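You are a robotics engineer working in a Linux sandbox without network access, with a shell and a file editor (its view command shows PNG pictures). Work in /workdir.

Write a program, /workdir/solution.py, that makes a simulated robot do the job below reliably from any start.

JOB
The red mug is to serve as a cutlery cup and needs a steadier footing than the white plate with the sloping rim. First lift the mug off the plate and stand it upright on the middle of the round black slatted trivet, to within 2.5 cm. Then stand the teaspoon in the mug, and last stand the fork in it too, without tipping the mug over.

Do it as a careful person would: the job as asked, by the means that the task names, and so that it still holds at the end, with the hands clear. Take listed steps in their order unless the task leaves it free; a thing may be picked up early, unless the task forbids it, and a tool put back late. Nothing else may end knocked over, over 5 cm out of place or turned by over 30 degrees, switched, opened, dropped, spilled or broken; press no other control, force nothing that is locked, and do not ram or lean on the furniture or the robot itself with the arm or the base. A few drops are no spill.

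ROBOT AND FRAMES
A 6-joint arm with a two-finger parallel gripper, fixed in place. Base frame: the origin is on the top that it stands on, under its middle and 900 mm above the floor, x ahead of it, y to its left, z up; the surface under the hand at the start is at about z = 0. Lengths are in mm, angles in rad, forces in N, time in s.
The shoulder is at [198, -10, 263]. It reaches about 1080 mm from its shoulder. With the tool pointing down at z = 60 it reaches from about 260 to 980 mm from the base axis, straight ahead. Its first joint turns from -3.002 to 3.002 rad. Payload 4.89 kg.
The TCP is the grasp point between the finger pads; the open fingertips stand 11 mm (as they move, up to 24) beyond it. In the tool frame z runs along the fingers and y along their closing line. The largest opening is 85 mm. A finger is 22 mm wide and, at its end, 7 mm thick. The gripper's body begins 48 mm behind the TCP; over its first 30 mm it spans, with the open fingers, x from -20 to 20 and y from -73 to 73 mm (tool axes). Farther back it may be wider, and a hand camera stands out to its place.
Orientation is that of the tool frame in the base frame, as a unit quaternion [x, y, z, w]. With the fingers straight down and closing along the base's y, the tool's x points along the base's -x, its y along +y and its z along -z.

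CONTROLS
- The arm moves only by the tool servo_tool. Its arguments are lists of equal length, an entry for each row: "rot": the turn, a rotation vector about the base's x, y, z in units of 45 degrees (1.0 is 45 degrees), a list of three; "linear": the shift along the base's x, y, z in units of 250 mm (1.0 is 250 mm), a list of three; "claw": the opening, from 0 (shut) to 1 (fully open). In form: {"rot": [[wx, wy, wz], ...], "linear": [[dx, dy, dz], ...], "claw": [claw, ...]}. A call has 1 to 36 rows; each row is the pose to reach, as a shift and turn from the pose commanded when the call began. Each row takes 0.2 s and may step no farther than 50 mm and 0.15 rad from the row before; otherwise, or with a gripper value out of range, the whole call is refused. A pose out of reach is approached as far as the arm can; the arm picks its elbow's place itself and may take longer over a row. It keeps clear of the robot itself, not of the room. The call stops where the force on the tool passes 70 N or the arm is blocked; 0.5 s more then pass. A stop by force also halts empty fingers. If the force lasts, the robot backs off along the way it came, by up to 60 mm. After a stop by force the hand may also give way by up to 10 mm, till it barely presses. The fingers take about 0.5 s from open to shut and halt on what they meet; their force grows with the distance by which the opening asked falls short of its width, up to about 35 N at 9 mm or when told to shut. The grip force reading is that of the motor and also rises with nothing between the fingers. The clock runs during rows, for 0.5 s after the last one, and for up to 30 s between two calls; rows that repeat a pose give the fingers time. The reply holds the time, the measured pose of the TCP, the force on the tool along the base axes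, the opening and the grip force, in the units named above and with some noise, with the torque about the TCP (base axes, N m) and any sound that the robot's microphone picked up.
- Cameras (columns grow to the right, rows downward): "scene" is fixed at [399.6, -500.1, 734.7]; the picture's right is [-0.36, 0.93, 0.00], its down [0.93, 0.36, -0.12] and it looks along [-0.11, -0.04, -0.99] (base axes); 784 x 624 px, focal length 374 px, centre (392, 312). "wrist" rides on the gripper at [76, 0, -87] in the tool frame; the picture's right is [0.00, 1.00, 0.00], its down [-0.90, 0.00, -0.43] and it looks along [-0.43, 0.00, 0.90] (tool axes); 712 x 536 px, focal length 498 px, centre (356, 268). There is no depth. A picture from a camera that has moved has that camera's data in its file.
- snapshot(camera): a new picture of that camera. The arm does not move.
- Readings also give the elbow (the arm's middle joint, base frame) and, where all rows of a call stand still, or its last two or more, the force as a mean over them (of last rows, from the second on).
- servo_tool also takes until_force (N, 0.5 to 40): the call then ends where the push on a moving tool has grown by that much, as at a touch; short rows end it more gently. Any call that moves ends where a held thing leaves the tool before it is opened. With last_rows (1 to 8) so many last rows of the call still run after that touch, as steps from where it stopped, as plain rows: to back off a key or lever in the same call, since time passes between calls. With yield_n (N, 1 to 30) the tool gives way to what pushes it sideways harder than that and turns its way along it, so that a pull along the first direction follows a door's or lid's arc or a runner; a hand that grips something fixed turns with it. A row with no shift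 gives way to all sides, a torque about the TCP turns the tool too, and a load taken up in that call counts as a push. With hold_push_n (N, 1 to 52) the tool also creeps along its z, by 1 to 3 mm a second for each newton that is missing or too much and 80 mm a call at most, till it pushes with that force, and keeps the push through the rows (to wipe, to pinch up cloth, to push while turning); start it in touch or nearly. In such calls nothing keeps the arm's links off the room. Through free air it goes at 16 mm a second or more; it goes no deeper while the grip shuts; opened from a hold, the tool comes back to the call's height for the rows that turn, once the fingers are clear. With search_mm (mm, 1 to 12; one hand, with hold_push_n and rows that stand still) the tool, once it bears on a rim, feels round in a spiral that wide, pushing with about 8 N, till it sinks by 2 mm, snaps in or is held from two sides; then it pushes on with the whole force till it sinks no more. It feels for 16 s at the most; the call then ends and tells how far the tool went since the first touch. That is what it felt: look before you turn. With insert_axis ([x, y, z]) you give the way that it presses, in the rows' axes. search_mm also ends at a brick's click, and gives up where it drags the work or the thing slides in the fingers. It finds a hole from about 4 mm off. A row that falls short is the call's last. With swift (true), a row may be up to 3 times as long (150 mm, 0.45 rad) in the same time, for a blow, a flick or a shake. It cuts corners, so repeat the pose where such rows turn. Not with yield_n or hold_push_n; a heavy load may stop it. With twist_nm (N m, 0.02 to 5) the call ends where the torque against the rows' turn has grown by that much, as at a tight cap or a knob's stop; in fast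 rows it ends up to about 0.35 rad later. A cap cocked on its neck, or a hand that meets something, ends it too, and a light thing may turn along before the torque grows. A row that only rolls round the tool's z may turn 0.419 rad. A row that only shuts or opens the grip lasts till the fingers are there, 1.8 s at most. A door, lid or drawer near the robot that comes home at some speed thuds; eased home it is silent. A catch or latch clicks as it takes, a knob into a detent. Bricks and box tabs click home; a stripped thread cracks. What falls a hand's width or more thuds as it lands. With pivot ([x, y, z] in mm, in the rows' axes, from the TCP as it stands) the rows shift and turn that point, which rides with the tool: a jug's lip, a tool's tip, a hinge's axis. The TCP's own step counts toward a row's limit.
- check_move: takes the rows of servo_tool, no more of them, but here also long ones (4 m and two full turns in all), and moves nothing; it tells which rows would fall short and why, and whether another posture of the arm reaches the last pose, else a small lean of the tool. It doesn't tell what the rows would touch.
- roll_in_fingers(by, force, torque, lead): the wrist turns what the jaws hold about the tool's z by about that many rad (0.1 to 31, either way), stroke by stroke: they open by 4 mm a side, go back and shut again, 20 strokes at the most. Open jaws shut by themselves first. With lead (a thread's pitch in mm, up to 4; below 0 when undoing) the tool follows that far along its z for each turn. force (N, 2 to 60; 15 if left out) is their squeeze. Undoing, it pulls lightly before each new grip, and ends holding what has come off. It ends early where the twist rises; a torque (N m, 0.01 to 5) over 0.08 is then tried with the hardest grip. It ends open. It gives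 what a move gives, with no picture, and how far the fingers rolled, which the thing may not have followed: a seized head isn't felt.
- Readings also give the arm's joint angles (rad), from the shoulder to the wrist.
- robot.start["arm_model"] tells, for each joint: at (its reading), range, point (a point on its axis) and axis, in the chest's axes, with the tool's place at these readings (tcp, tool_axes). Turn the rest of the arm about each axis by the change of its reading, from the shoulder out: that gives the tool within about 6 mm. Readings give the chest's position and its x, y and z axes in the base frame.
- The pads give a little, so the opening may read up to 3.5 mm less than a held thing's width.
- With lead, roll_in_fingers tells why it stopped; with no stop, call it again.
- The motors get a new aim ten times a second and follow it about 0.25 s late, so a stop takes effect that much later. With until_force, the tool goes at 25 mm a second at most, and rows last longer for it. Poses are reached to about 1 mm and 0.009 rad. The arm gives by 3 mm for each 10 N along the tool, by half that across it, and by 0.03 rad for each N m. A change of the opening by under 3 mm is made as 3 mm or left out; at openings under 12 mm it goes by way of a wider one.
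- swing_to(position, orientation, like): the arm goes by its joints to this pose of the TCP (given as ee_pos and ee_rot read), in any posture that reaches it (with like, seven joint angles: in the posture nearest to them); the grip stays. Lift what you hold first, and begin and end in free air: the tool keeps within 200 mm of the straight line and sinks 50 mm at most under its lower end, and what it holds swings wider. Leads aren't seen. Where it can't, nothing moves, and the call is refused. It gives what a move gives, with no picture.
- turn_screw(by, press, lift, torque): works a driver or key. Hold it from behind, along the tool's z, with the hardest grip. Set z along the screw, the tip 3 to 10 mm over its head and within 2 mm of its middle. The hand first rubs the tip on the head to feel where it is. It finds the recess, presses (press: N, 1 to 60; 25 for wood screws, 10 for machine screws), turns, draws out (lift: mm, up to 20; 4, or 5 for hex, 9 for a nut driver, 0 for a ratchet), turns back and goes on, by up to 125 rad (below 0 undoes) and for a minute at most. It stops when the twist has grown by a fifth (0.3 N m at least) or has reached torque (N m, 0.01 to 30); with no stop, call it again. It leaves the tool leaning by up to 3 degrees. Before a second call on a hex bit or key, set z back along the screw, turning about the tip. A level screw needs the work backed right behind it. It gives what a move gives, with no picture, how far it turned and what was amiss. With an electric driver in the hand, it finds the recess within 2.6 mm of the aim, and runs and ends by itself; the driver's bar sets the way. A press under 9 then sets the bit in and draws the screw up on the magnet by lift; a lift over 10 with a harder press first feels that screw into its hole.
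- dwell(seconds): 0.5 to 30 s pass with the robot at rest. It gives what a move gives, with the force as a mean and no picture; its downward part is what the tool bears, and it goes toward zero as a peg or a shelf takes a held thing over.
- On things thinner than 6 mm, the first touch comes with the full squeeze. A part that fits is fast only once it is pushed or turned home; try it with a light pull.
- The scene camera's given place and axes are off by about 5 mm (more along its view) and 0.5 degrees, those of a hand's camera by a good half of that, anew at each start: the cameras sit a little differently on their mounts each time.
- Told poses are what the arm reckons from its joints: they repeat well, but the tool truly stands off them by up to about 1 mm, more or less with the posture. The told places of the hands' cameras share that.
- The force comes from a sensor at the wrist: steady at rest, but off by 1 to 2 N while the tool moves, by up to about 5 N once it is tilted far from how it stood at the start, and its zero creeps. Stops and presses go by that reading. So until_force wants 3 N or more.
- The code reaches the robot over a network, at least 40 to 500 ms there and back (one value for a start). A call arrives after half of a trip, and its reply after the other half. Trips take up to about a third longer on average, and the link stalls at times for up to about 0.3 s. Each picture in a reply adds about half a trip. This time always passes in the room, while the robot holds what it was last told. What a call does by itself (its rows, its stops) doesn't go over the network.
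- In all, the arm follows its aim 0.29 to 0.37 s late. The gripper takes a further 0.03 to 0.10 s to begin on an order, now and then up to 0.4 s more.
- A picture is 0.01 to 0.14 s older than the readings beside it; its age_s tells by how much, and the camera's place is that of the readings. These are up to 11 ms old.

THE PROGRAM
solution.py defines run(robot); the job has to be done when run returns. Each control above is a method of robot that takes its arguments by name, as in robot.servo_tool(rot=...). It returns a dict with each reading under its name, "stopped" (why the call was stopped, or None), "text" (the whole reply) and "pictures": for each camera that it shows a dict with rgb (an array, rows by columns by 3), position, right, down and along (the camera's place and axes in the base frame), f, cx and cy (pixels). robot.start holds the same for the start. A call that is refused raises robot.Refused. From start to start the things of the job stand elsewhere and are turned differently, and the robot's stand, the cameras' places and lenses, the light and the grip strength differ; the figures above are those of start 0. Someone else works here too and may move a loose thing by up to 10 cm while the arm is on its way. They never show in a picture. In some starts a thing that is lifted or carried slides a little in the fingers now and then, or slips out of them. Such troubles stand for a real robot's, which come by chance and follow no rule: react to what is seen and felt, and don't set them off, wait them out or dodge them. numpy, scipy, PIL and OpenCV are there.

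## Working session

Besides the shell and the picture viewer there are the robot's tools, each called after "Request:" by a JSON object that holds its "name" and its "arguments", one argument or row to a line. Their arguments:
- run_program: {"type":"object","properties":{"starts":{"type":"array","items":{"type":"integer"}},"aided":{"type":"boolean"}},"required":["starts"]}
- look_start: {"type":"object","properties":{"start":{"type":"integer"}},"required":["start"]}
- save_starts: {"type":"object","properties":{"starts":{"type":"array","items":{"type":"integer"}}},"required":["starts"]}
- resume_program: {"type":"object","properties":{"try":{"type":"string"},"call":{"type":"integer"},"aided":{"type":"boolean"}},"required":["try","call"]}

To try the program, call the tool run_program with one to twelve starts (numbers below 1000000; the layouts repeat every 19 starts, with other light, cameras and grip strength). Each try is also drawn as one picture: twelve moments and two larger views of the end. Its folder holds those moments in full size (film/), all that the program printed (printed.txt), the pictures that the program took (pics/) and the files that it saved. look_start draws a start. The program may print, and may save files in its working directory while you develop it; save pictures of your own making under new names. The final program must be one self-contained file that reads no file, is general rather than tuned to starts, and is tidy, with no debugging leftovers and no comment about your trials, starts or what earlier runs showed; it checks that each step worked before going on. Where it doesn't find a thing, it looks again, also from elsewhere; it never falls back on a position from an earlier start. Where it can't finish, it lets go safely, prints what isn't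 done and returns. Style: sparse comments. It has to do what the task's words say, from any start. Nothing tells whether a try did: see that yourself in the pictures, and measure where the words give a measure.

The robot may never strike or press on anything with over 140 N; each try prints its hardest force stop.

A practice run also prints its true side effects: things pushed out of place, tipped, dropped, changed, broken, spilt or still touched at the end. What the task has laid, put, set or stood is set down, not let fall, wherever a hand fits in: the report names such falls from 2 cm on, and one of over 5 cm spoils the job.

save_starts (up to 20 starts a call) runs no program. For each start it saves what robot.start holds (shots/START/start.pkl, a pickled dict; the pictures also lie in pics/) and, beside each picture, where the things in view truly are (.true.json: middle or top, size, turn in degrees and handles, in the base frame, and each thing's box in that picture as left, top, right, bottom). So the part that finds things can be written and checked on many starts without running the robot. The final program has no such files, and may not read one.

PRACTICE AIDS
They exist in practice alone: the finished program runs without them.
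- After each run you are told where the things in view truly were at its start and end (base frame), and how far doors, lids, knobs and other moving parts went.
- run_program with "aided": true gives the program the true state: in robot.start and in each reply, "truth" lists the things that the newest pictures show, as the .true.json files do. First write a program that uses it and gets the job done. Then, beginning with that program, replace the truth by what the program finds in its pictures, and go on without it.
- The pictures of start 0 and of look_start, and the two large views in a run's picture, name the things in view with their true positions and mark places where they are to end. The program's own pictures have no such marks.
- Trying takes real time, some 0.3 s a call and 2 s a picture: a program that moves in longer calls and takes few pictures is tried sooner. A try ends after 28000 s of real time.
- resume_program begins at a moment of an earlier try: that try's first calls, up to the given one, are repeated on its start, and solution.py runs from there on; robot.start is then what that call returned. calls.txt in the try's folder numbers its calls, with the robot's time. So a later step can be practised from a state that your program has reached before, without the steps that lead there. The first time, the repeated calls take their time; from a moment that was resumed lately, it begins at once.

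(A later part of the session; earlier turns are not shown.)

```bash
cd /workdir/dev; ls; ls src; cat b.sh; cat src/10_head.py; cat src/22_arm.py; cat src/95_trace.py
```

```text
a.png
b.png
b.sh
b0.sh
base0.py
build.sh
c.png
cal2.pkl
data.py
ev.py
geo.py
layouts.py
mont.py
seq.py
short.sh
sol.py
src
src_v1
t1.py
t10.pkl
t10.py
t11.py
t12.py
t13.pkl
t13.py
t14.py
t15.py
t16.pkl
t16.py
t17.py
t2.py
t3.py
t4.py
t5.py
t6.py
t7.py
t8.py
t9.py
tab.py
10_head.py
20_model.py
22_arm.py
25_sight.py
26_find.py
30_plan.py
35_plan2.py
40_job.py
90_aided.py
91_calib.py
92_touch.py
95_trace.py
cd /workdir/dev; cat src/10_head.py src/20_model.py src/22_arm.py src/25_sight.py src/26_find.py src/30_plan.py src/40_job.py > sol.py
if [ "$1" == final ]; then cp sol.py ../solution.py; else cat sol.py src/95_trace.py $1 > ../solution.py; fi
"""Stand the red mug on the trivet, then stand the teaspoon and the fork in it.

Lengths are in mm and angles in rad, in the base frame unless a name says otherwise.
"""
import contextlib
import copy
import itertools
from dataclasses import dataclass
from functools import cache, cached_property, partial

import cv2
import numpy as np
from scipy import ndimage
from scipy.spatial.transform import Rotation

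UP = np.array([0.0, 0.0, 1.0])

MUG_R, MUG_GLAZE, MUG_WALL, MUG_H, MUG_DEPTH, MUG_HANDLE = 39.0, 38.3, 3.0, 95.0, 88.0, 77.0
TRIVET_R, TRIVET_H = 90.0, 18.0
PLATE_R, PLATE_H = 134.0, 25.0
PLATE_SECTION = (72.0, 90.0, PLATE_R), (6.0, 17.0, PLATE_H)
EGG_CUP_R, EGG_CUP_H = 25.0, 62.0

# Rows: place along the piece (handle to head), half width, height of its edge when it lies face up.
PROFILES = {
    "teaspoon": np.array([
        (-70, 1.5, 1.6), (-68, 3.3, 1.5), (-64, 4.4, 1.4), (-52, 4.4, 1.2), (-40, 4.1, 2.6),
        (-20, 3.3, 6.7), (0, 2.5, 10.5), (15, 2.0, 12.7), (22, 2.0, 12.4), (25, 2.6, 11.7),
        (28, 7.0, 10.5), (33, 11.0, 9.8), (40, 13.7, 9.5), (47, 14.5, 9.5), (55, 13.0, 9.3),
        (63, 9.0, 9.2), (68, 5.0, 9.0), (70, 2.0, 9.0)]),
    "fork": np.array([
        (-97.5, 1.5, 2.5), (-95.5, 4.0, 2.4), (-91, 5.6, 2.0), (-80, 5.6, 1.3), (-60, 5.2, 2.8),
        (-40, 4.4, 5.5), (-20, 3.2, 8.2), (0, 2.3, 10.5), (12, 2.2, 11.5), (18, 3.2, 11.3),
        (25, 6.3, 10.4), (33, 9.8, 8.5), (40, 11.7, 6.6), (48, 12.3, 4.0), (60, 11.7, 1.2),
        (70, 11.5, 3.0), (80, 11.4, 8.0), (90, 11.3, 15.0), (97.5, 11.2, 20.5)]),
}
HOLLOWS = {"teaspoon": ((25, 36, 47, 58, 70), (0, 6.5, 8.5, 6.5, 0)), "fork": ((0, 1), (0, 0))}
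HEAD_START, BALANCE_POINT = 22.0, 5.0

SHOULDER = np.array([60.0, 0.0, 263.0])
UPPER_ARM, FOREARM, UPPER_OFFSET, WRIST_OFFSET, WRIST_LINK, TOOL_LINK = 425, 392, 138, 133, 100, 242
ROLL_LIMIT = 3.0
PEDESTAL = np.array([(-128.0, -228.0, 60.0), (144.0, 123.0, 100.0)])
MAST = np.array([-95.0, -190.0])
CAMERA_IN_TOOL = np.array([76.0, 0.0, -87.0])
CAMERA_PITCH = 0.445
FULL_OPENING = 85.0
RULED_OUT = 50.0


class Setback(Exception):
    """A step did not work; the job looks again and retries."""


class Missing(Setback):
    """A thing was looked for all over the counter in vain."""


# ---------------------------------------------------------------- geometry

def unit(v):
    v = np.asarray(v, float)
    return v / np.maximum(np.linalg.norm(v, axis=-1, keepdims=True), 1e-9)


def dot(a, b):
    return np.sum(a * b, axis=-1)


def length(v):
    return np.linalg.norm(v, axis=-1)


def apart(a, b):
    """Distance as seen from above."""
    return length(a[..., :2] - b[..., :2])


def heading(angle):
    return np.stack([np.cos(angle), np.sin(angle), np.zeros_like(angle, float)], -1)


def bearing(v):
    return np.arctan2(v[..., 1], v[..., 0])


def at_height(xy, z):
    return np.array([xy[0], xy[1], z], float)


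def circle(radius, count=72):
    return radius * heading(np.linspace(0, 2 * np.pi, count, endpoint=False))


def frame(z, x):
    """Rotation matrices with the given z axis and their x axis nearest to x."""
    z = unit(z)
    x = unit(x - z * dot(x, z)[..., None])
    return np.stack(np.broadcast_arrays(x, np.cross(z, x), z), -1)


def rolled(axis, angle):
    return Rotation.from_rotvec(axis * np.asarray(angle)[..., None]).as_matrix()


def turn_between(R0, R1):
    return np.arccos(np.clip((np.sum(R0 * R1, axis=(-1, -2)) - 1) / 2, -1, 1))


def place(points, p, R):
    return points @ np.swapaxes(R, -1, -2) + p[..., None, :]


def grid(*axes):
    return np.array(list(itertools.product(*axes)), float).T


def to_segment(points, a, b):
    a, b = a[..., None, :], b[..., None, :]
    t = np.clip(dot(points - a, b - a) / dot(b - a, b - a), 0, 1)
    return length(points - a - t[..., None] * (b - a))


def beyond(*excess):
    """Signed distance to a solid, given how far a point lies outside each of its bounds."""
    excess = np.stack(np.broadcast_arrays(*excess), -1)
    return length(np.maximum(excess, 0)) + np.minimum(excess.max(-1), 0)


def outside_hull(hull, points):
    """Signed distance, as seen from above, to the convex hull of some points."""
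    ways = circle(1, 48).T
    return (points @ ways - (hull @ ways).max(0)).max(-1)


# ---------------------------------------------------------------- things

@dataclass
class Round:
    """A round thing: the middle of its top, its radius and, for the mug, its handle's bearing."""
    top: np.ndarray
    radius: float
    handle: float = None


@dataclass
class Piece:
    """A piece of cutlery; the axes are handle to head, across, and face."""
    name: str
    origin: np.ndarray
    axes: np.ndarray

    @property
    def half_length(self):
        return PROFILES[self.name][-1, 0]

    def half_width(self, s):
        return np.interp(s, *PROFILES[self.name][:, :2].T)

    def spine(self, s):
        return self.origin + own_spine(self.name, s) @ self.axes.T

    def ends(self):
        return self.spine([-self.half_length, self.half_length])

    def balls(self):
        s = np.linspace(-self.half_length, self.half_length, 22)
        across = np.maximum(self.half_width(s) - 2, 0)[:, None] * self.axes[:, 1]
        points = np.vstack([self.spine(s) + across, self.spine(s) - across])
        return np.c_[points, np.full(len(points), 2.0)]

    def carried_to(self, p, R):
        return Piece(self.name, p + R @ self.origin, R @ self.axes)

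    def seen_from(self, p, R):
        return Piece(self.name, R.T @ (self.origin - p), R.T @ self.axes)


def own_spine(name, s):
    s = np.asarray(s, float)
    return np.stack([s, 0 * s, np.interp(s, *PROFILES[name][:, ::2].T)], -1)


def lying(name, ground, x, y, yaw, roll):
    """Origins and axes of a piece that has settled on the ground; a roll of pi is face down."""
    s = np.linspace(-1, 1, 25) * PROFILES[name][-1, 0]
    facing = np.cos(roll)[:, None]
    underside = facing * own_spine(name, s)[:, 2] - np.interp(s, *HOLLOWS[name]) * (facing > 0) - 1
    along, middle = heading(yaw), np.stack([x, y, 0 * x], -1)
    needed = ground(middle[:, None] + s[:, None] * along[:, None]) - underside
    slopes = np.linspace(-0.45, 0.45, 61)
    rises = (needed[:, None] - slopes[:, None] * (s - BALANCE_POINT)).max(-1)
    slope = slopes[rises.argmin(-1)]
    origins = middle + (rises.min(-1) - slope * BALANCE_POINT)[:, None] * UP
    along = unit(along + slope[:, None] * UP)
    return origins, rolled(along, roll) @ frame(UP - along * along[:, 2:], along)


def standing(name, end, mug, rim_way, foot_way, foot_reach, roll):
    """Origins and axes of a piece in the mug, leaning on its rim; end is the lower one (1: head)."""
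    half = PROFILES[name][-1, 0]
    tip, rest = own_spine(name, [end * half, end * (half - 108)])
    rest[2] -= np.interp(rest[0], *HOLLOWS[name])
    foot = mug.top + heading(foot_way) * foot_reach[:, None] - (MUG_DEPTH - 2) * UP
    shaft = unit(mug.top + heading(rim_way) * (MUG_R - MUG_WALL - 2) - foot)
    axes = rolled(shaft, roll) @ frame(shaft, UP) @ frame(rest - tip, UP).T
    return foot - axes @ tip, axes


def lack(margin, wanted):
    return np.maximum(wanted - margin, 0)


def hazard(m, fingers=8, body=18, load=6):
    """A cost that is zero where all margins are ample and steep where they run out."""
    cost = 2 * RULED_OUT * (m["own"] < 0) + lack(m["own"], 0) + 0.05 * lack(m["own"], 30)
    for key, wanted in (("fingers", fingers), ("body", body), ("load", load)):
        cost = cost + 6 * (lack(m[key], wanted) / wanted) ** 2 + RULED_OUT * (m[key] < 0)
    return cost + 0.06 * np.maximum(m["overhang"] + 12, 0)


def ranked(cost, R, count):
    """Indices of cheap options, the cheapest first and each turned away from those before it."""
    order = np.where(cost < RULED_OUT, cost, np.inf)
    for _ in range(count):
        i = np.argmin(order)
        if np.isinf(order[i]):
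            return
        yield i
        order += 3 * np.exp(-(turn_between(R, R[i]) / 0.25) ** 2)
        order[i] = np.inf


def line(p0, R0, p1, R1, step=10.0):
    turn = Rotation.from_matrix(R1 @ R0.T).as_rotvec()
    n = int(max(length(p1 - p0) / step, length(turn) / 0.05)) + 1
    t = np.linspace(0, 1, n + 1)[1:, None]
    return p0 + t * (p1 - p0), Rotation.from_rotvec(t * turn).as_matrix() @ R0


def outward(p):
    return unit((p - SHOULDER) * [1, 1, 0])


def sweep(p0, R0, p1, R1, bulge):
    """A path on which the last joint turns evenly, bowed away from the arm's base by bulge."""
    rolls = posture(np.array([p0, p1]), np.array([R0, R1]))["roll"]
    n = int(max(length(p1 - p0) / 20, abs(rolls[1] - rolls[0]) / 0.1, length(R1[:, 2] - R0[:, 2]) / 0.07)) + 2
    t = np.linspace(0, 1, n + 1)[1:, None]
    p = p0 + t * (p1 - p0)
    p = p + outward(p) * bulge * np.sin(np.pi * t)
    z = unit(R0[:, 2] + t * (R1[:, 2] - R0[:, 2]))
    return p, with_roll(p, z, rolls[0] + t[:, 0] * (rolls[1] - rolls[0]))


def join(*paths):
    return tuple(np.concatenate(part) for part in zip(*paths))


class Arm:
    def __init__(self, robot, room):
        self.robot, self.room = robot, room
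        self.state = robot.start
        self.opening = FULL_OPENING
        self.load = None

    @property
    def p(self):
        return np.array(self.state["ee_pos"], float)

    @property
    def R(self):
        return Rotation.from_quat(self.state["ee_rot"]).as_matrix()

    @property
    def width(self):
        return float(self.state["gripper_width"])

    def snapshot(self, camera):
        self.state = self.robot.snapshot(camera=camera)
        return self.state["pictures"][camera]

    def rows(self, p, R):
        turns = Rotation.from_matrix(R @ self.R.T).as_rotvec()
        return dict(rot=(turns / (np.pi / 4)).tolist(), linear=((p - self.p) / 250).tolist(),
                    claw=[self.opening / FULL_OPENING] * len(p))

    def can_follow(self, path):
        keep = np.unique(np.linspace(0, len(path[0]) - 1, 36).round().astype(int))
        return "fall short" not in self.robot.check_move(**self.rows(path[0][keep], path[1][keep]))["text"]

    def follow(self, path, speed, **options):
        """Go along a path at up to speed mm a row; returns whether a touch ended it."""
        p, R = join((self.p[None], self.R[None]), path)
        turns = Rotation.from_matrix(R[1:] @ np.swapaxes(R[:-1], 1, 2)).as_rotvec()
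        steps = np.maximum(length(np.diff(p, axis=0)) / speed, length(turns) / max(speed / 320, 0.02))
        clock = np.r_[0, np.cumsum(steps + 1e-6)]
        n = int(np.ceil(clock[-1])) + (0 if options else 2)
        eased = np.minimum(1, 0.4 * np.minimum(np.arange(1, n + 1), np.arange(n, 0, -1)))
        paces = np.ones(n) if options else eased
        index = np.interp(np.cumsum(paces) / paces.sum() * clock[-1], clock, np.arange(len(p)))
        i = np.minimum(index.astype(int), len(turns) - 1)
        share = (index - i)[:, None]
        p, R = p[i] + share * (p[i + 1] - p[i]), Rotation.from_rotvec(share * turns[i]).as_matrix() @ R[i]
        for part in np.array_split(np.arange(n), (n + 35) // 36):
            self.state = self.robot.servo_tool(**self.rows(p[part], R[part]), **options)
            stopped = self.state["stopped"]
            if stopped and options and "as was asked" in stopped:
                return True
            if stopped or length(self.p - p[part[-1]]) > 6:
                raise Setback(stopped or "the arm fell short")
        return False

    def shift(self, offset, speed=15.0):
        self.follow(line(self.p, self.R, self.p + offset, self.R), speed)

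    def feel(self, p, R, speed=5.0):
        """Go straight to a pose, but stop at a touch; returns whether there was one."""
        return self.follow(line(self.p, self.R, p, R), speed, until_force=3.5)

    def grip(self, opening):
        self.opening = opening
        self.state = self.robot.servo_tool(rot=[[0, 0, 0]] * 2, linear=[[0, 0, 0]] * 2,
                                           claw=[opening / FULL_OPENING] * 2)

    def routes(self, p1, R1):
        """Paths from here to a pose that keep clear of what is known, the best first."""
        p0, R0 = self.p, self.R
        assess = partial(self.room.assess, opening=max(self.opening, self.width), load=self.load)
        ends = assess(np.array([p0, p1]), np.array([R0, R1]))
        inside = {key: min(0, ends[key][0] - 2) for key in ("own", "fingers", "body", "load")}
        wanted = {key: np.clip(ends[key].min(), 3, 22) for key in ("fingers", "body", "load")}
        levels = [0] + [z for z in (90, 140, 190, 240, 300) if z > min(p0[2], p1[2])]
        found = []
        for level, bulge, away in itertools.product(levels, (0, 50, 110), (0, 70)):
            a, b = (at_height(p, max(p[2], level)) + outward(p) * away * (apart(p, SHOULDER) < 420) for p in (p0, p1))
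            path = join(line(p0, R0, a, R0, 20), sweep(a, R0, b, R1, bulge), line(b, R1, p1, R1, 20))
            m = assess(*path)
            m.update({key: m[key] - depth for key, depth in inside.items()})
            cost = hazard(m, **wanted).max() + lack(m["low"], min(ends["low"].min() - 1, 25)).max()
            cost += RULED_OUT * (np.abs(np.diff(m["roll"])).max() > 1)
            if self.load is not None:
                cost += 0.03 * lack(-outside_hull(self.room.counter(), path[0]), 20).max()
            found.append((cost + 0.002 * length(np.diff(path[0], axis=0)).sum(), path))
        found = {round(cost, 3): path for cost, path in found if cost < RULED_OUT}
        return [found[cost] for cost in sorted(found)]

    def travel(self, p, R, onward=None):
        """Go to a pose if the arm can, and can then go straight on to onward; returns whether it went."""
        routes = self.routes(p, R)
        for path in routes[:2] + routes[3::5]:
            if self.can_follow(path if onward is None else join(path, line(p, R, onward, R))):
                self.follow(path, 35.0 if self.load is None else 26.0)
                return True
        return False




# ================================================================ dev tracing
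_run = run


def run(robot):
    import pickle, builtins, time, traceback, sys
    global print
    f = open("log.txt", "w")
    np.set_printoptions(precision=1, suppress=True, linewidth=200)
    log, st = [], dict(clock=0.0, truth={}, state=robot.start)

    def say(*a):
        builtins.print("%5.0f" % st["clock"], *a, file=f, flush=True)

    def both(*a):
        say("##", *a); builtins.print(*a)
    print = both

    class Proxy:
        start, Refused = robot.start, robot.Refused
        def __getattr__(self, name):
            def call(**k):
                try:
                    r = getattr(robot, name)(**k)
                except robot.Refused as e:
                    say("REFUSED", name, e); raise
                st["clock"] = r.get("clock", st["clock"])
                if name == "check_move":
                    if "fall short" in r["text"]: say("  check:", r["text"][:260].replace("\n", " "))
                    return r
                st["state"] = r
                heard = [l for l in r["text"].split("\n") if "heard" in l]
                if r["stopped"] or heard: say("  STOP", (r["stopped"] or "")[:60], heard, "at", np.array(r["ee_pos"]), "w", r["gripper_width"], "F", r["force"])
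                if name == "snapshot":
                    cam = k["camera"]; pic = dict(r["pictures"][cam]); pic["rgb"] = cv2.imencode(".png", pic["rgb"])[1]
                    fr = sys._getframe(); names = []
                    while fr:
                        names.append(fr.f_code.co_name); fr = fr.f_back
                    tag = "/".join(n for n in names[::-1] if n in Job.__dict__ and n not in ("look", "inspect"))
                    log.append(dict(tag=tag, cam=cam, pic=pic, truth=r.get("truth", []), p=np.array(r["ee_pos"]), R=Rotation.from_quat(r["ee_rot"]).as_matrix(), width=r["gripper_width"]))
                    st["truth"] = {t["name"]: t for t in r.get("truth", [])}
                    say("pic", len(log) - 1, cam, tag, np.array(r["ee_pos"]).round())
                return r
            return call

    def err(name, th):
        t = st["truth"].get(name)
        if th is None: return "none"
        if t is None: return "at %s" % middle(th).round()
        c = np.array(t["centre"])
        if name == "mug": return "err %s tilt %s" % (th.top - at_height(c - 18.5 * heading(np.radians(t["yaw"])), t["foot_top_z"][1]), t["tilt"])
        if name == "trivet": return "err %s" % (th.top - c)[:2]
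        return "err %s face %.1f tilt %s" % ((th.origin + 9 * th.axes[:, 2] - c) @ th.axes, th.axes[2, 2], t["tilt"])

    def wrap_fn(owner, name, show):
        orig = owner[name] if isinstance(owner, dict) else getattr(owner, name)
        def w(*a, **k):
            r = orig(*a, **k)
            text = show(r, *a, **k)
            if text: say("   ", name, text)
            return r
        if isinstance(owner, dict): owner[name] = w
        else: setattr(owner, name, w)
    G = globals()
    caller = lambda: sys._getframe(3).f_code.co_name
    wrap_fn(G, "camera_offset", lambda r, *a: "%s %.2f" % r)
    wrap_fn(G, "find_mug", lambda r, *a: "%.2f %s" % (r[1], err("mug", r[0])))
    wrap_fn(G, "fit_mug", lambda r, *a: caller() != "<genexpr>" and "%.2f %s" % (r[1], err("mug", r[0])))
    wrap_fn(G, "find_trivet", lambda r, *a: "%.2f %s" % (r[1], err("trivet", r[0])))
    wrap_fn(G, "find_plate", lambda r, *a: "%.2f" % r[1])
    wrap_fn(G, "find_standing", lambda r, v, n, *a: "%s %.2f %s" % (n, r[1], err(n, r[0])))
    wrap_fn(Job, "find", lambda r, s, n, v: n in PROFILES and "%s %.2f %s" % (n, r[1], err(n, r[0])))
    wrap_fn(Job, "refit", lambda r, s, n: "%s %.2f %s moved %.1f" % (n, r[1], err(n, r[0]), apart(r[0].ends(), s.things[n].ends()).max()))
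    wrap_fn(Job, "approach", lambda h, s, pc: "end %d s %.0f tilt %.0f roll %.0f side %d open %.0f bite %.1f cost %.1f" % (
        h.end, dot(h.p + 20 * h.R[:, 2] - pc.origin, pc.axes[:, 0]), np.degrees(np.arcsin(h.R[:, 2] @ pc.axes[:, 0] * h.end)), np.degrees(np.arcsin(h.R[:, 2] @ np.cross(UP, pc.axes[:, 0]))), np.sign(-h.R[:, 0] @ pc.axes[:, 0] * h.end), h.opening, h.bite, h.cost))
    wrap_fn(Job, "close_on", lambda r, s, n, g, *a: "%s w %.1f off %s tau %.0f" % (n, s.arm.width, s.arm.p - g.p, np.degrees(np.arccos(-g.R[2, 2]))))
    wrap_fn(Job, "let_go", lambda r, s, o: "at %s tau %.0f" % (s.arm.p, np.degrees(np.arccos(-s.arm.R[2, 2]))))
    wrap_fn(Arm, "travel", lambda r, s, p, *a: not r and "NO WAY to %s" % p.round())
    try:
        _run(Proxy())
    except Exception:
        both(traceback.format_exc())
    finally:
        say("end cpu %.0f" % time.process_time())
        pickle.dump(log, open("log.pkl", "wb"))
```

```bash
cd /workdir/dev; cat src/40_job.py
```

```text
# ---------------------------------------------------------------- the job

# Scores from which a fit is believed.
SURE = {"mug": 0.6, "trivet": 0.65, "teaspoon": 0.35, "fork": 0.37}
ATTEMPTS = 7


def middle(thing):
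    return thing.top if isinstance(thing, Round) else thing.spine(0)


class Job:
    def __init__(self, robot):
        pictures = robot.start["pictures"]
        self.room = Room(np.array(robot.start["ee_pos"]), np.array(pictures["scene"]["position"]))
        self.things = self.room.things
        self.arm = Arm(robot, self.room)
        self.offset = None
        self.hints = {}
        self.grasp = None
        self.held = None
        self.way_out = None
        self.released = {}
        self.tried_at = []
        self.open_view("wrist", pictures["wrist"])
        scene = self.open_view("scene", pictures["scene"])
        for top in self.spot("trivet", scene)[:1]:
            self.things["trivet"] = Round(top, TRIVET_R)
        for top in self.spot("mug", scene)[:1]:
            self.things["mug"] = Round(top, MUG_R)
        self.note_egg_cup(scene)

    # ------------------------------------------------------------ looking

    def open_view(self, camera, picture):
        view, arm = View(picture), self.arm
        if camera == "wrist":
            if self.offset is None and arm.width > FULL_OPENING - 1:
                offset, score = camera_offset(view, arm.p, arm.R)
                self.offset = offset if score > 0.45 else None
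            if self.offset is not None:
                view.eye += arm.R @ self.offset
        view.hide(finger_blocks(arm.p, arm.R, arm.width) if camera == "wrist" else arm_blocks(arm.p, arm.R))
        view.hide([grid(*(PEDESTAL + [[-4], [4]]).T).T])
        return view

    def look(self, camera="wrist"):
        return self.open_view(camera, self.arm.snapshot(camera))

    def inspect(self, target, distance, tried):
        """Point the hand camera at a place, from elsewhere than before; None if the arm can't."""
        for p, R in plan_views(self.arm, target, distance, tried):
            if self.arm.travel(p, R):
                view = self.look()
                tried.append(view.eye)
                self.note_egg_cup(view)
                return view
        return None

    def on_counter(self, point, margin):
        return outside_hull(self.room.counter(), point) < margin

    def note_egg_cup(self, view):
        for cup in find_egg_cups(view):
            if self.on_counter(cup.top, 90):
                self.things["egg cup"] = cup
                return

    def spot(self, name, scene):
        """Places that the room's camera suggests for a thing."""
        if name == "mug":
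            return spot_mug(scene)
        if name == "trivet":
            trivet, score = find_trivet(scene, SHOULDER, 1000)
            return [trivet.top] if score > 0.55 else []
        counter = self.room.counter()
        centre = (counter.min(0) + counter.max(0)) / 2
        spots = [p for p, _ in spot_piece(scene, name, centre, apart(counter, centre).max(), 10)]
        return [p for p in spots if self.on_counter(p, 70)]

    def find(self, name, view):
        if name == "mug":
            return find_mug(view, view.on_level(view.centre, MUG_H + 10), 200)
        centre = view.on_level(view.centre, 0)
        if name == "trivet":
            return find_trivet(view, centre, 300)
        spots = [spot for spot in spot_piece(view, name, centre, 260, 4) if self.on_counter(spot[0], 130)]
        fits = [fit_lying(view, name, self.room.ground, *spot) for spot in spots[:3]]
        if name == "teaspoon":
            fits = [fit for fit in fits if not self.is_fork(view, *fit)]
        return best_of(fits)

    def is_fork(self, view, spoon, score):
        """Whether the fork's outline explains a supposed teaspoon better."""
        yaw = bearing(spoon.axes[:, 0])
        return any(fit_lying(view, "fork", self.room.ground, spoon.spine(s), yaw, (0,))[1] > score for s in (-10, 0, 10))

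    def places(self, name):
        """Where to look for a thing: where it was, where the room's camera hints, then all over."""
        start = self.hints.pop(name, middle(self.things[name]) if name in self.things else None)
        if start is not None:
            yield start
        yield from self.spot(name, self.look("scene"))[:2]
        spots = grid(*[np.arange(-900, 901, 180)] * 2, [MUG_H if name == "mug" else 0]).T
        spots = spots[self.on_counter(spots, 90) & (to_pedestal(spots * [1, 1, 0] + PEDESTAL[0, 2] * UP) > 30)]
        for count, i in enumerate(np.argsort(apart(spots, self.arm.p if start is None else start)), 1):
            yield spots[i]
            if count % 4 == 0:
                yield from self.spot(name, self.look("scene"))[:1]

    def locate(self, name, guess=True):
        """Find a thing in a close, well-aimed picture; with guess, the likeliest fit does at a pinch."""
        tried, best = [], (None, 0.65 * SURE[name])
        for target in self.places(name):
            for _ in range(3):
                view = self.inspect(target, 240 if name == "mug" else 300, tried)
                thing, score = self.find(name, view) if view else (None, 0.0)
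                if score < 0.65 * SURE[name]:
                    break
                if apart(middle(thing), target) < 80:
                    if score > SURE[name]:
                        self.things[name] = thing
                        return view
                    best = best_of([best, (thing, score)])
                target = middle(thing)
        if guess and best[0] is not None:
            self.things[name] = best[0]
            return None
        self.things.pop(name, None)
        raise Missing(f"the {name} is nowhere to be seen")

    def recheck_mug(self, view):
        """Measure the mug and the trivet anew in a picture from above; returns whether the mug shows."""
        mug, score = find_mug(view, self.things["mug"].top)
        if score > SURE["mug"]:
            self.things["mug"] = mug
            self.recheck_trivet(view, mug)
        return score > SURE["mug"]

    def recheck_trivet(self, view, mug):
        view = copy.deepcopy(view)
        view.hide(mug_blocks(mug))
        trivet, score = find_trivet(view, self.things["trivet"].top)
        if score > SURE["trivet"]:
            self.things["trivet"] = trivet
        return score > SURE["trivet"]

    def mug_is_home(self, tolerance):
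        mug = self.things["mug"]
        return apart(mug.top, self.things["trivet"].top) < tolerance and abs(mug.top[2] - TRIVET_H - MUG_H) < 7

    # ------------------------------------------------------------ holding

    def close_on(self, name, grasp, widths, balls):
        """Shut the fingers and check that they have met the thing."""
        arm = self.arm
        arm.grip(0)
        if not widths[0] < arm.width < widths[1]:
            arm.grip(grasp.opening)
            raise Setback(f"the fingers missed the {name}")
        self.hints[name] = middle(self.things.pop(name))
        self.held, self.grasp, arm.load = name, grasp, balls
        self.least_width = min(widths[0], arm.width / 2) if name in PROFILES else widths[0]

    def check_grip(self):
        if self.arm.width < self.least_width:
            raise Setback(f"the {self.held} slipped out")

    def let_go(self, opening):
        self.arm.grip(opening)
        self.held, self.arm.load = None, None

    def back_out(self, distance):
        way, self.way_out = self.way_out, None
        self.arm.shift(distance * way)

    def recover(self):
        """Put back what is still held, and get the empty hand into free air."""
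        arm = self.arm
        if self.held and arm.width < self.least_width:
            self.hints[self.held] = at_height(arm.p, MUG_H + 10 if self.held == "mug" else 0)
            self.held, arm.load = None, None
        if self.held:
            grasp = self.grasp
            if self.way_out is not None:
                self.back_out(lack(arm.p[2], 230 if self.held in PROFILES else 0))
            if apart(arm.p, grasp.p) < 10 or arm.travel(grasp.p + 45 * grasp.way_out, grasp.R):
                arm.feel(grasp.p - 2 * UP, grasp.R)
            else:
                arm.feel(at_height(arm.p, fingertip(arm.width)), arm.R)
            self.way_out = grasp.way_out
            self.let_go(grasp.opening)
        if arm.opening == 0 and arm.p[2] > 80:
            arm.grip(max(arm.width, 20.0))
        self.way_out = UP if self.way_out is None else self.way_out
        self.back_out(np.clip(190 - arm.p[2], 10, 85))
        arm.grip(FULL_OPENING)

    # ------------------------------------------------------------ the mug

    def move_mug(self):
        self.locate("trivet")
        view = self.locate("mug")
        if "plate" not in self.things:
            plate, score = find_plate(view, self.things["mug"].top) if view else (None, 0.0)
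            self.things["plate"] = plate if score > 0.18 else Round(at_height(self.things["mug"].top, PLATE_H), PLATE_R + 30)
        if self.mug_is_home(15):
            return
        self.set_mug_down(*self.take_mug())
        if not (self.recheck_mug(self.look()) and self.mug_is_home(15)):
            raise Setback("the mug does not stand on the middle of the trivet")

    def take_mug(self):
        """Lift the mug; returns its top and its handle's direction in the tool, and the turn to set it down with."""
        arm = self.arm
        for _ in range(4):
            for grasp, R_down in plan_mug_grips(self.room):
                if arm.travel(grasp.p + MUG_HOVER * grasp.way_out, grasp.R, grasp.p):
                    break
            else:
                raise Setback("the mug is out of reach")
            before = self.things["mug"]
            mug, score = find_mug(self.look(), before.top)
            if score < SURE["mug"]:
                raise Setback("the mug is no longer there")
            self.things["mug"] = mug
            if length(mug.top - before.top) < 8 and np.cos(mug.handle - before.handle) > 0.98:
                break
        else:
            raise Setback("the mug does not stay put")
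        grasp.p = mug.top - MUG_GRIP * UP
        arm.shift(grasp.p + (MUG_GRIP + 25) * grasp.way_out - arm.p)
        self.way_out = grasp.way_out
        if arm.feel(grasp.p, grasp.R):
            raise Setback("a finger met the mug's rim")
        mug, score = fit_mug(self.look(), mug.top)
        if score < SURE["mug"] or apart(mug.top, arm.p) > 6:
            raise Setback("the mug is not between the fingers")
        points, radii = mug_balls(self.things["mug"])
        handle = arm.R.T @ heading(self.things["mug"].handle)
        self.close_on("mug", grasp, (68, 83), np.c_[(points - arm.p) @ arm.R, radii])
        arm.shift(MUG_LIFT * UP, 10)
        self.check_grip()
        mug, score = fit_mug(self.look(), arm.p + MUG_GRIP * UP)
        sag = arm.p[2] + MUG_GRIP - mug.top[2]
        if score < SURE["mug"] or sag > 14:
            raise Setback("the mug has slid in the fingers")
        if sag > 5:
            arm.shift(sag * UP, 10)
        return arm.R.T @ (mug.top - arm.p), handle, R_down

    def set_mug_down(self, top, handle, R):
        arm = self.arm

        def is_centred(tolerance):
            self.check_grip()
            mug = Round(arm.p + arm.R @ top, MUG_R, bearing(arm.R @ handle))
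            if not self.recheck_trivet(self.look(), mug):
                self.locate("trivet")
            self.things["mug"] = mug
            return apart(self.things.pop("mug").top, self.things["trivet"].top) < tolerance, mug

        height = arm.p[2]
        for _ in range(4):
            goal = self.things["trivet"].top + MUG_H * UP - R @ top
            self.way_out = None
            if not arm.travel(at_height(goal, height), R, goal):
                raise Setback("the trivet is out of reach")
            if not is_centred(7)[0]:
                continue
            self.way_out = UP
            touched = arm.feel(goal - 10 * UP, R, 4.0)
            centred, mug = is_centred(10)
            if touched and centred:
                self.things["mug"] = mug
                self.let_go(FULL_OPENING)
                self.way_out = -arm.R[:, 2]
                return self.back_out(MUG_HOVER)
            arm.shift((height - arm.p[2]) * UP, 10)
        raise Setback("the mug does not come to rest on the trivet")

    # ------------------------------------------------------------ the cutlery

    def stand_piece(self, name):
        near_mug = name in self.hints and apart(self.hints[name], self.things["mug"].top) < 130
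        if near_mug and self.seen_in_mug(name, (1, -1), 0.31):
            return
        if name == "teaspoon" and "fork" not in self.things:
            with contextlib.suppress(Missing):
                self.locate("fork")
        try:
            self.locate(name, guess=name not in self.released)
        except Missing:
            if name not in self.released:
                raise
            self.things[name] = self.released[name]
            print(f"The {name} was let go inside the mug and lies nowhere else, but does not show clearly.")
            return
        self.released.pop(name, None)
        hold = self.take_piece(name)
        self.put_in_mug(hold)
        if not self.seen_in_mug(name, (hold.end,), 0.26):
            raise Setback(f"the {name} does not show in the mug")

    def seen_in_mug(self, name, ends, needed):
        tried = []
        for _ in range(3):
            view = self.inspect(self.things["mug"].top + 20 * UP, 270, tried)
            if view and self.recheck_mug(view):
                piece, score = find_standing(view, name, self.things["mug"], ends)
                if score > needed:
                    self.things[name] = piece
                    return True
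        return False

    def refit(self, name):
        """The piece in a picture from close by, allowing for a slide along its length."""
        view, piece = self.look(), self.things[name]
        yaw, roll = bearing(piece.axes[:, 0]), 0 if piece.axes[2, 2] > 0 else np.pi
        fits = [fit_lying(view, name, self.room.ground, piece.origin + s * heading(yaw), yaw, (roll,))
                for s in (0, -15, 15, -30, 30)]
        return max(fits, key=lambda fit: fit[1] - 0.002 * min(apart(fit[0].origin, piece.origin), 20))

    def approach(self, piece):
        holds = plan_holds(self.room, piece)
        for first in range(0, len(holds), 6):
            options = [(hold.cost + stand.cost, hold) for hold in holds[first:first + 6]
                       for stand in plan_stands(self.room, hold)[:1]]
            for _, hold in sorted(options, key=lambda option: option[0]):
                if self.arm.travel(hold.p + PIECE_HOVER * hold.way_out, hold.R, hold.p):
                    return hold
        raise Setback(f"the {piece.name} is out of reach")

    def take_piece(self, name):
        arm, before = self.arm, self.things[name]
        again = any(apart(before.ends(), ends).max() < 8 for ends in self.tried_at if ends is not None)
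        self.tried_at.append(before.ends())
        hold = self.approach(before)
        piece, score = self.refit(name)
        if score < 0.18 or apart(piece.ends(), before.ends()).max() > 9:
            if not again:
                raise Setback(f"the {name} has been moved")
            piece = before
        self.things[name] = piece
        station = dot(hold.p + fingertip(0) * hold.R[:, 2] - before.origin, before.axes[:, 0])
        hold.p = hold.p + (piece.spine(station) - before.spine(station)) * [1, 1, 0]
        arm.grip(hold.opening)
        self.way_out = hold.way_out
        arm.shift(hold.p + 35 * hold.way_out - arm.p)
        touched = arm.feel(hold.p + 4 * hold.way_out, hold.R)
        pressing = again or hold.bite < 3.5 or self.room.ground(piece.ends()).any()
        touched = touched or arm.feel(hold.p - 6 * pressing * UP, hold.R, 1.2)
        if touched:
            arm.shift(0.5 * UP)
        found, score = self.refit(name)
        if not again and (score < 0.14 or apart(found.ends(), piece.ends()).max() > 10):
            raise Setback(f"the {name} is not between the fingers")
        hold.piece = piece.seen_from(hold.p + (arm.p - hold.p) * UP, arm.R)
        self.close_on(name, hold, (1.0, hold.opening - 5), hold.piece.balls())
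        self.back_out(50)
        self.check_grip()
        return hold

    def put_in_mug(self, hold):
        arm, name = self.arm, hold.piece.name
        mug_checked, failed = False, []
        for _ in range(4):
            stands = plan_stands(self.room, hold)
            for stand in stands:
                if all(turn_between(stand.R, R) > 0.2 for R in failed) and arm.travel(stand.over, stand.R, stand.inside):
                    break
            else:
                raise Setback(f"there is no way into the mug for the {name}")
            self.check_grip()
            self.way_out = unit(stand.over - stand.inside)
            arm.feel(stand.inside, stand.R)
            self.check_grip()
            view, mug = self.look(), self.things["mug"]
            rim_shows = view.shows(mug.top + circle(MUG_R)).mean() > 0.3
            lost = rim_shows and not mug_checked and fit_mug(view, mug.top)[1] < 0.35
            if length(arm.p - stand.inside) < 15 and not lost:
                self.released[name] = hold.piece.carried_to(arm.p, arm.R)
                self.hints[name] = mug.top
                self.let_go(hold.opening - 6)
                self.way_out = -arm.R[:, 2]
                self.back_out(50)
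                self.things[name] = self.released[name]
                arm.grip(FULL_OPENING)
                return
            self.back_out(length(stand.over - arm.p))
            self.locate("mug")
            mug_checked = True
            if not lost:
                failed.append(stand.R)
        raise Setback(f"the {name} does not go into the mug")


def run(robot):
    job = Job(robot)
    steps = [("stand the mug on the trivet", job.move_mug),
             ("stand the teaspoon in the mug", partial(job.stand_piece, "teaspoon")),
             ("stand the fork in the mug", partial(job.stand_piece, "fork"))]
    while steps:
        for _ in range(ATTEMPTS):
            try:
                steps[0][1]()
                break
            except (Setback, robot.Refused) as setback:
                reason = setback
                print(f"Setback: {reason}.")
                with contextlib.suppress(Setback, robot.Refused):
                    job.recover()
        else:
            print(f"Not done: {'; '.join(text for text, _ in steps)}.")
            return
        steps.pop(0)
    offset = apart(job.things["mug"].top, job.things["trivet"].top)
    verdict = "Done" if job.mug_is_home(25) else "Not done: the mug has been shifted"
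    print(f"{verdict}. The mug stands {offset:.0f} mm from the trivet's middle, with the teaspoon and the fork in it.")
```

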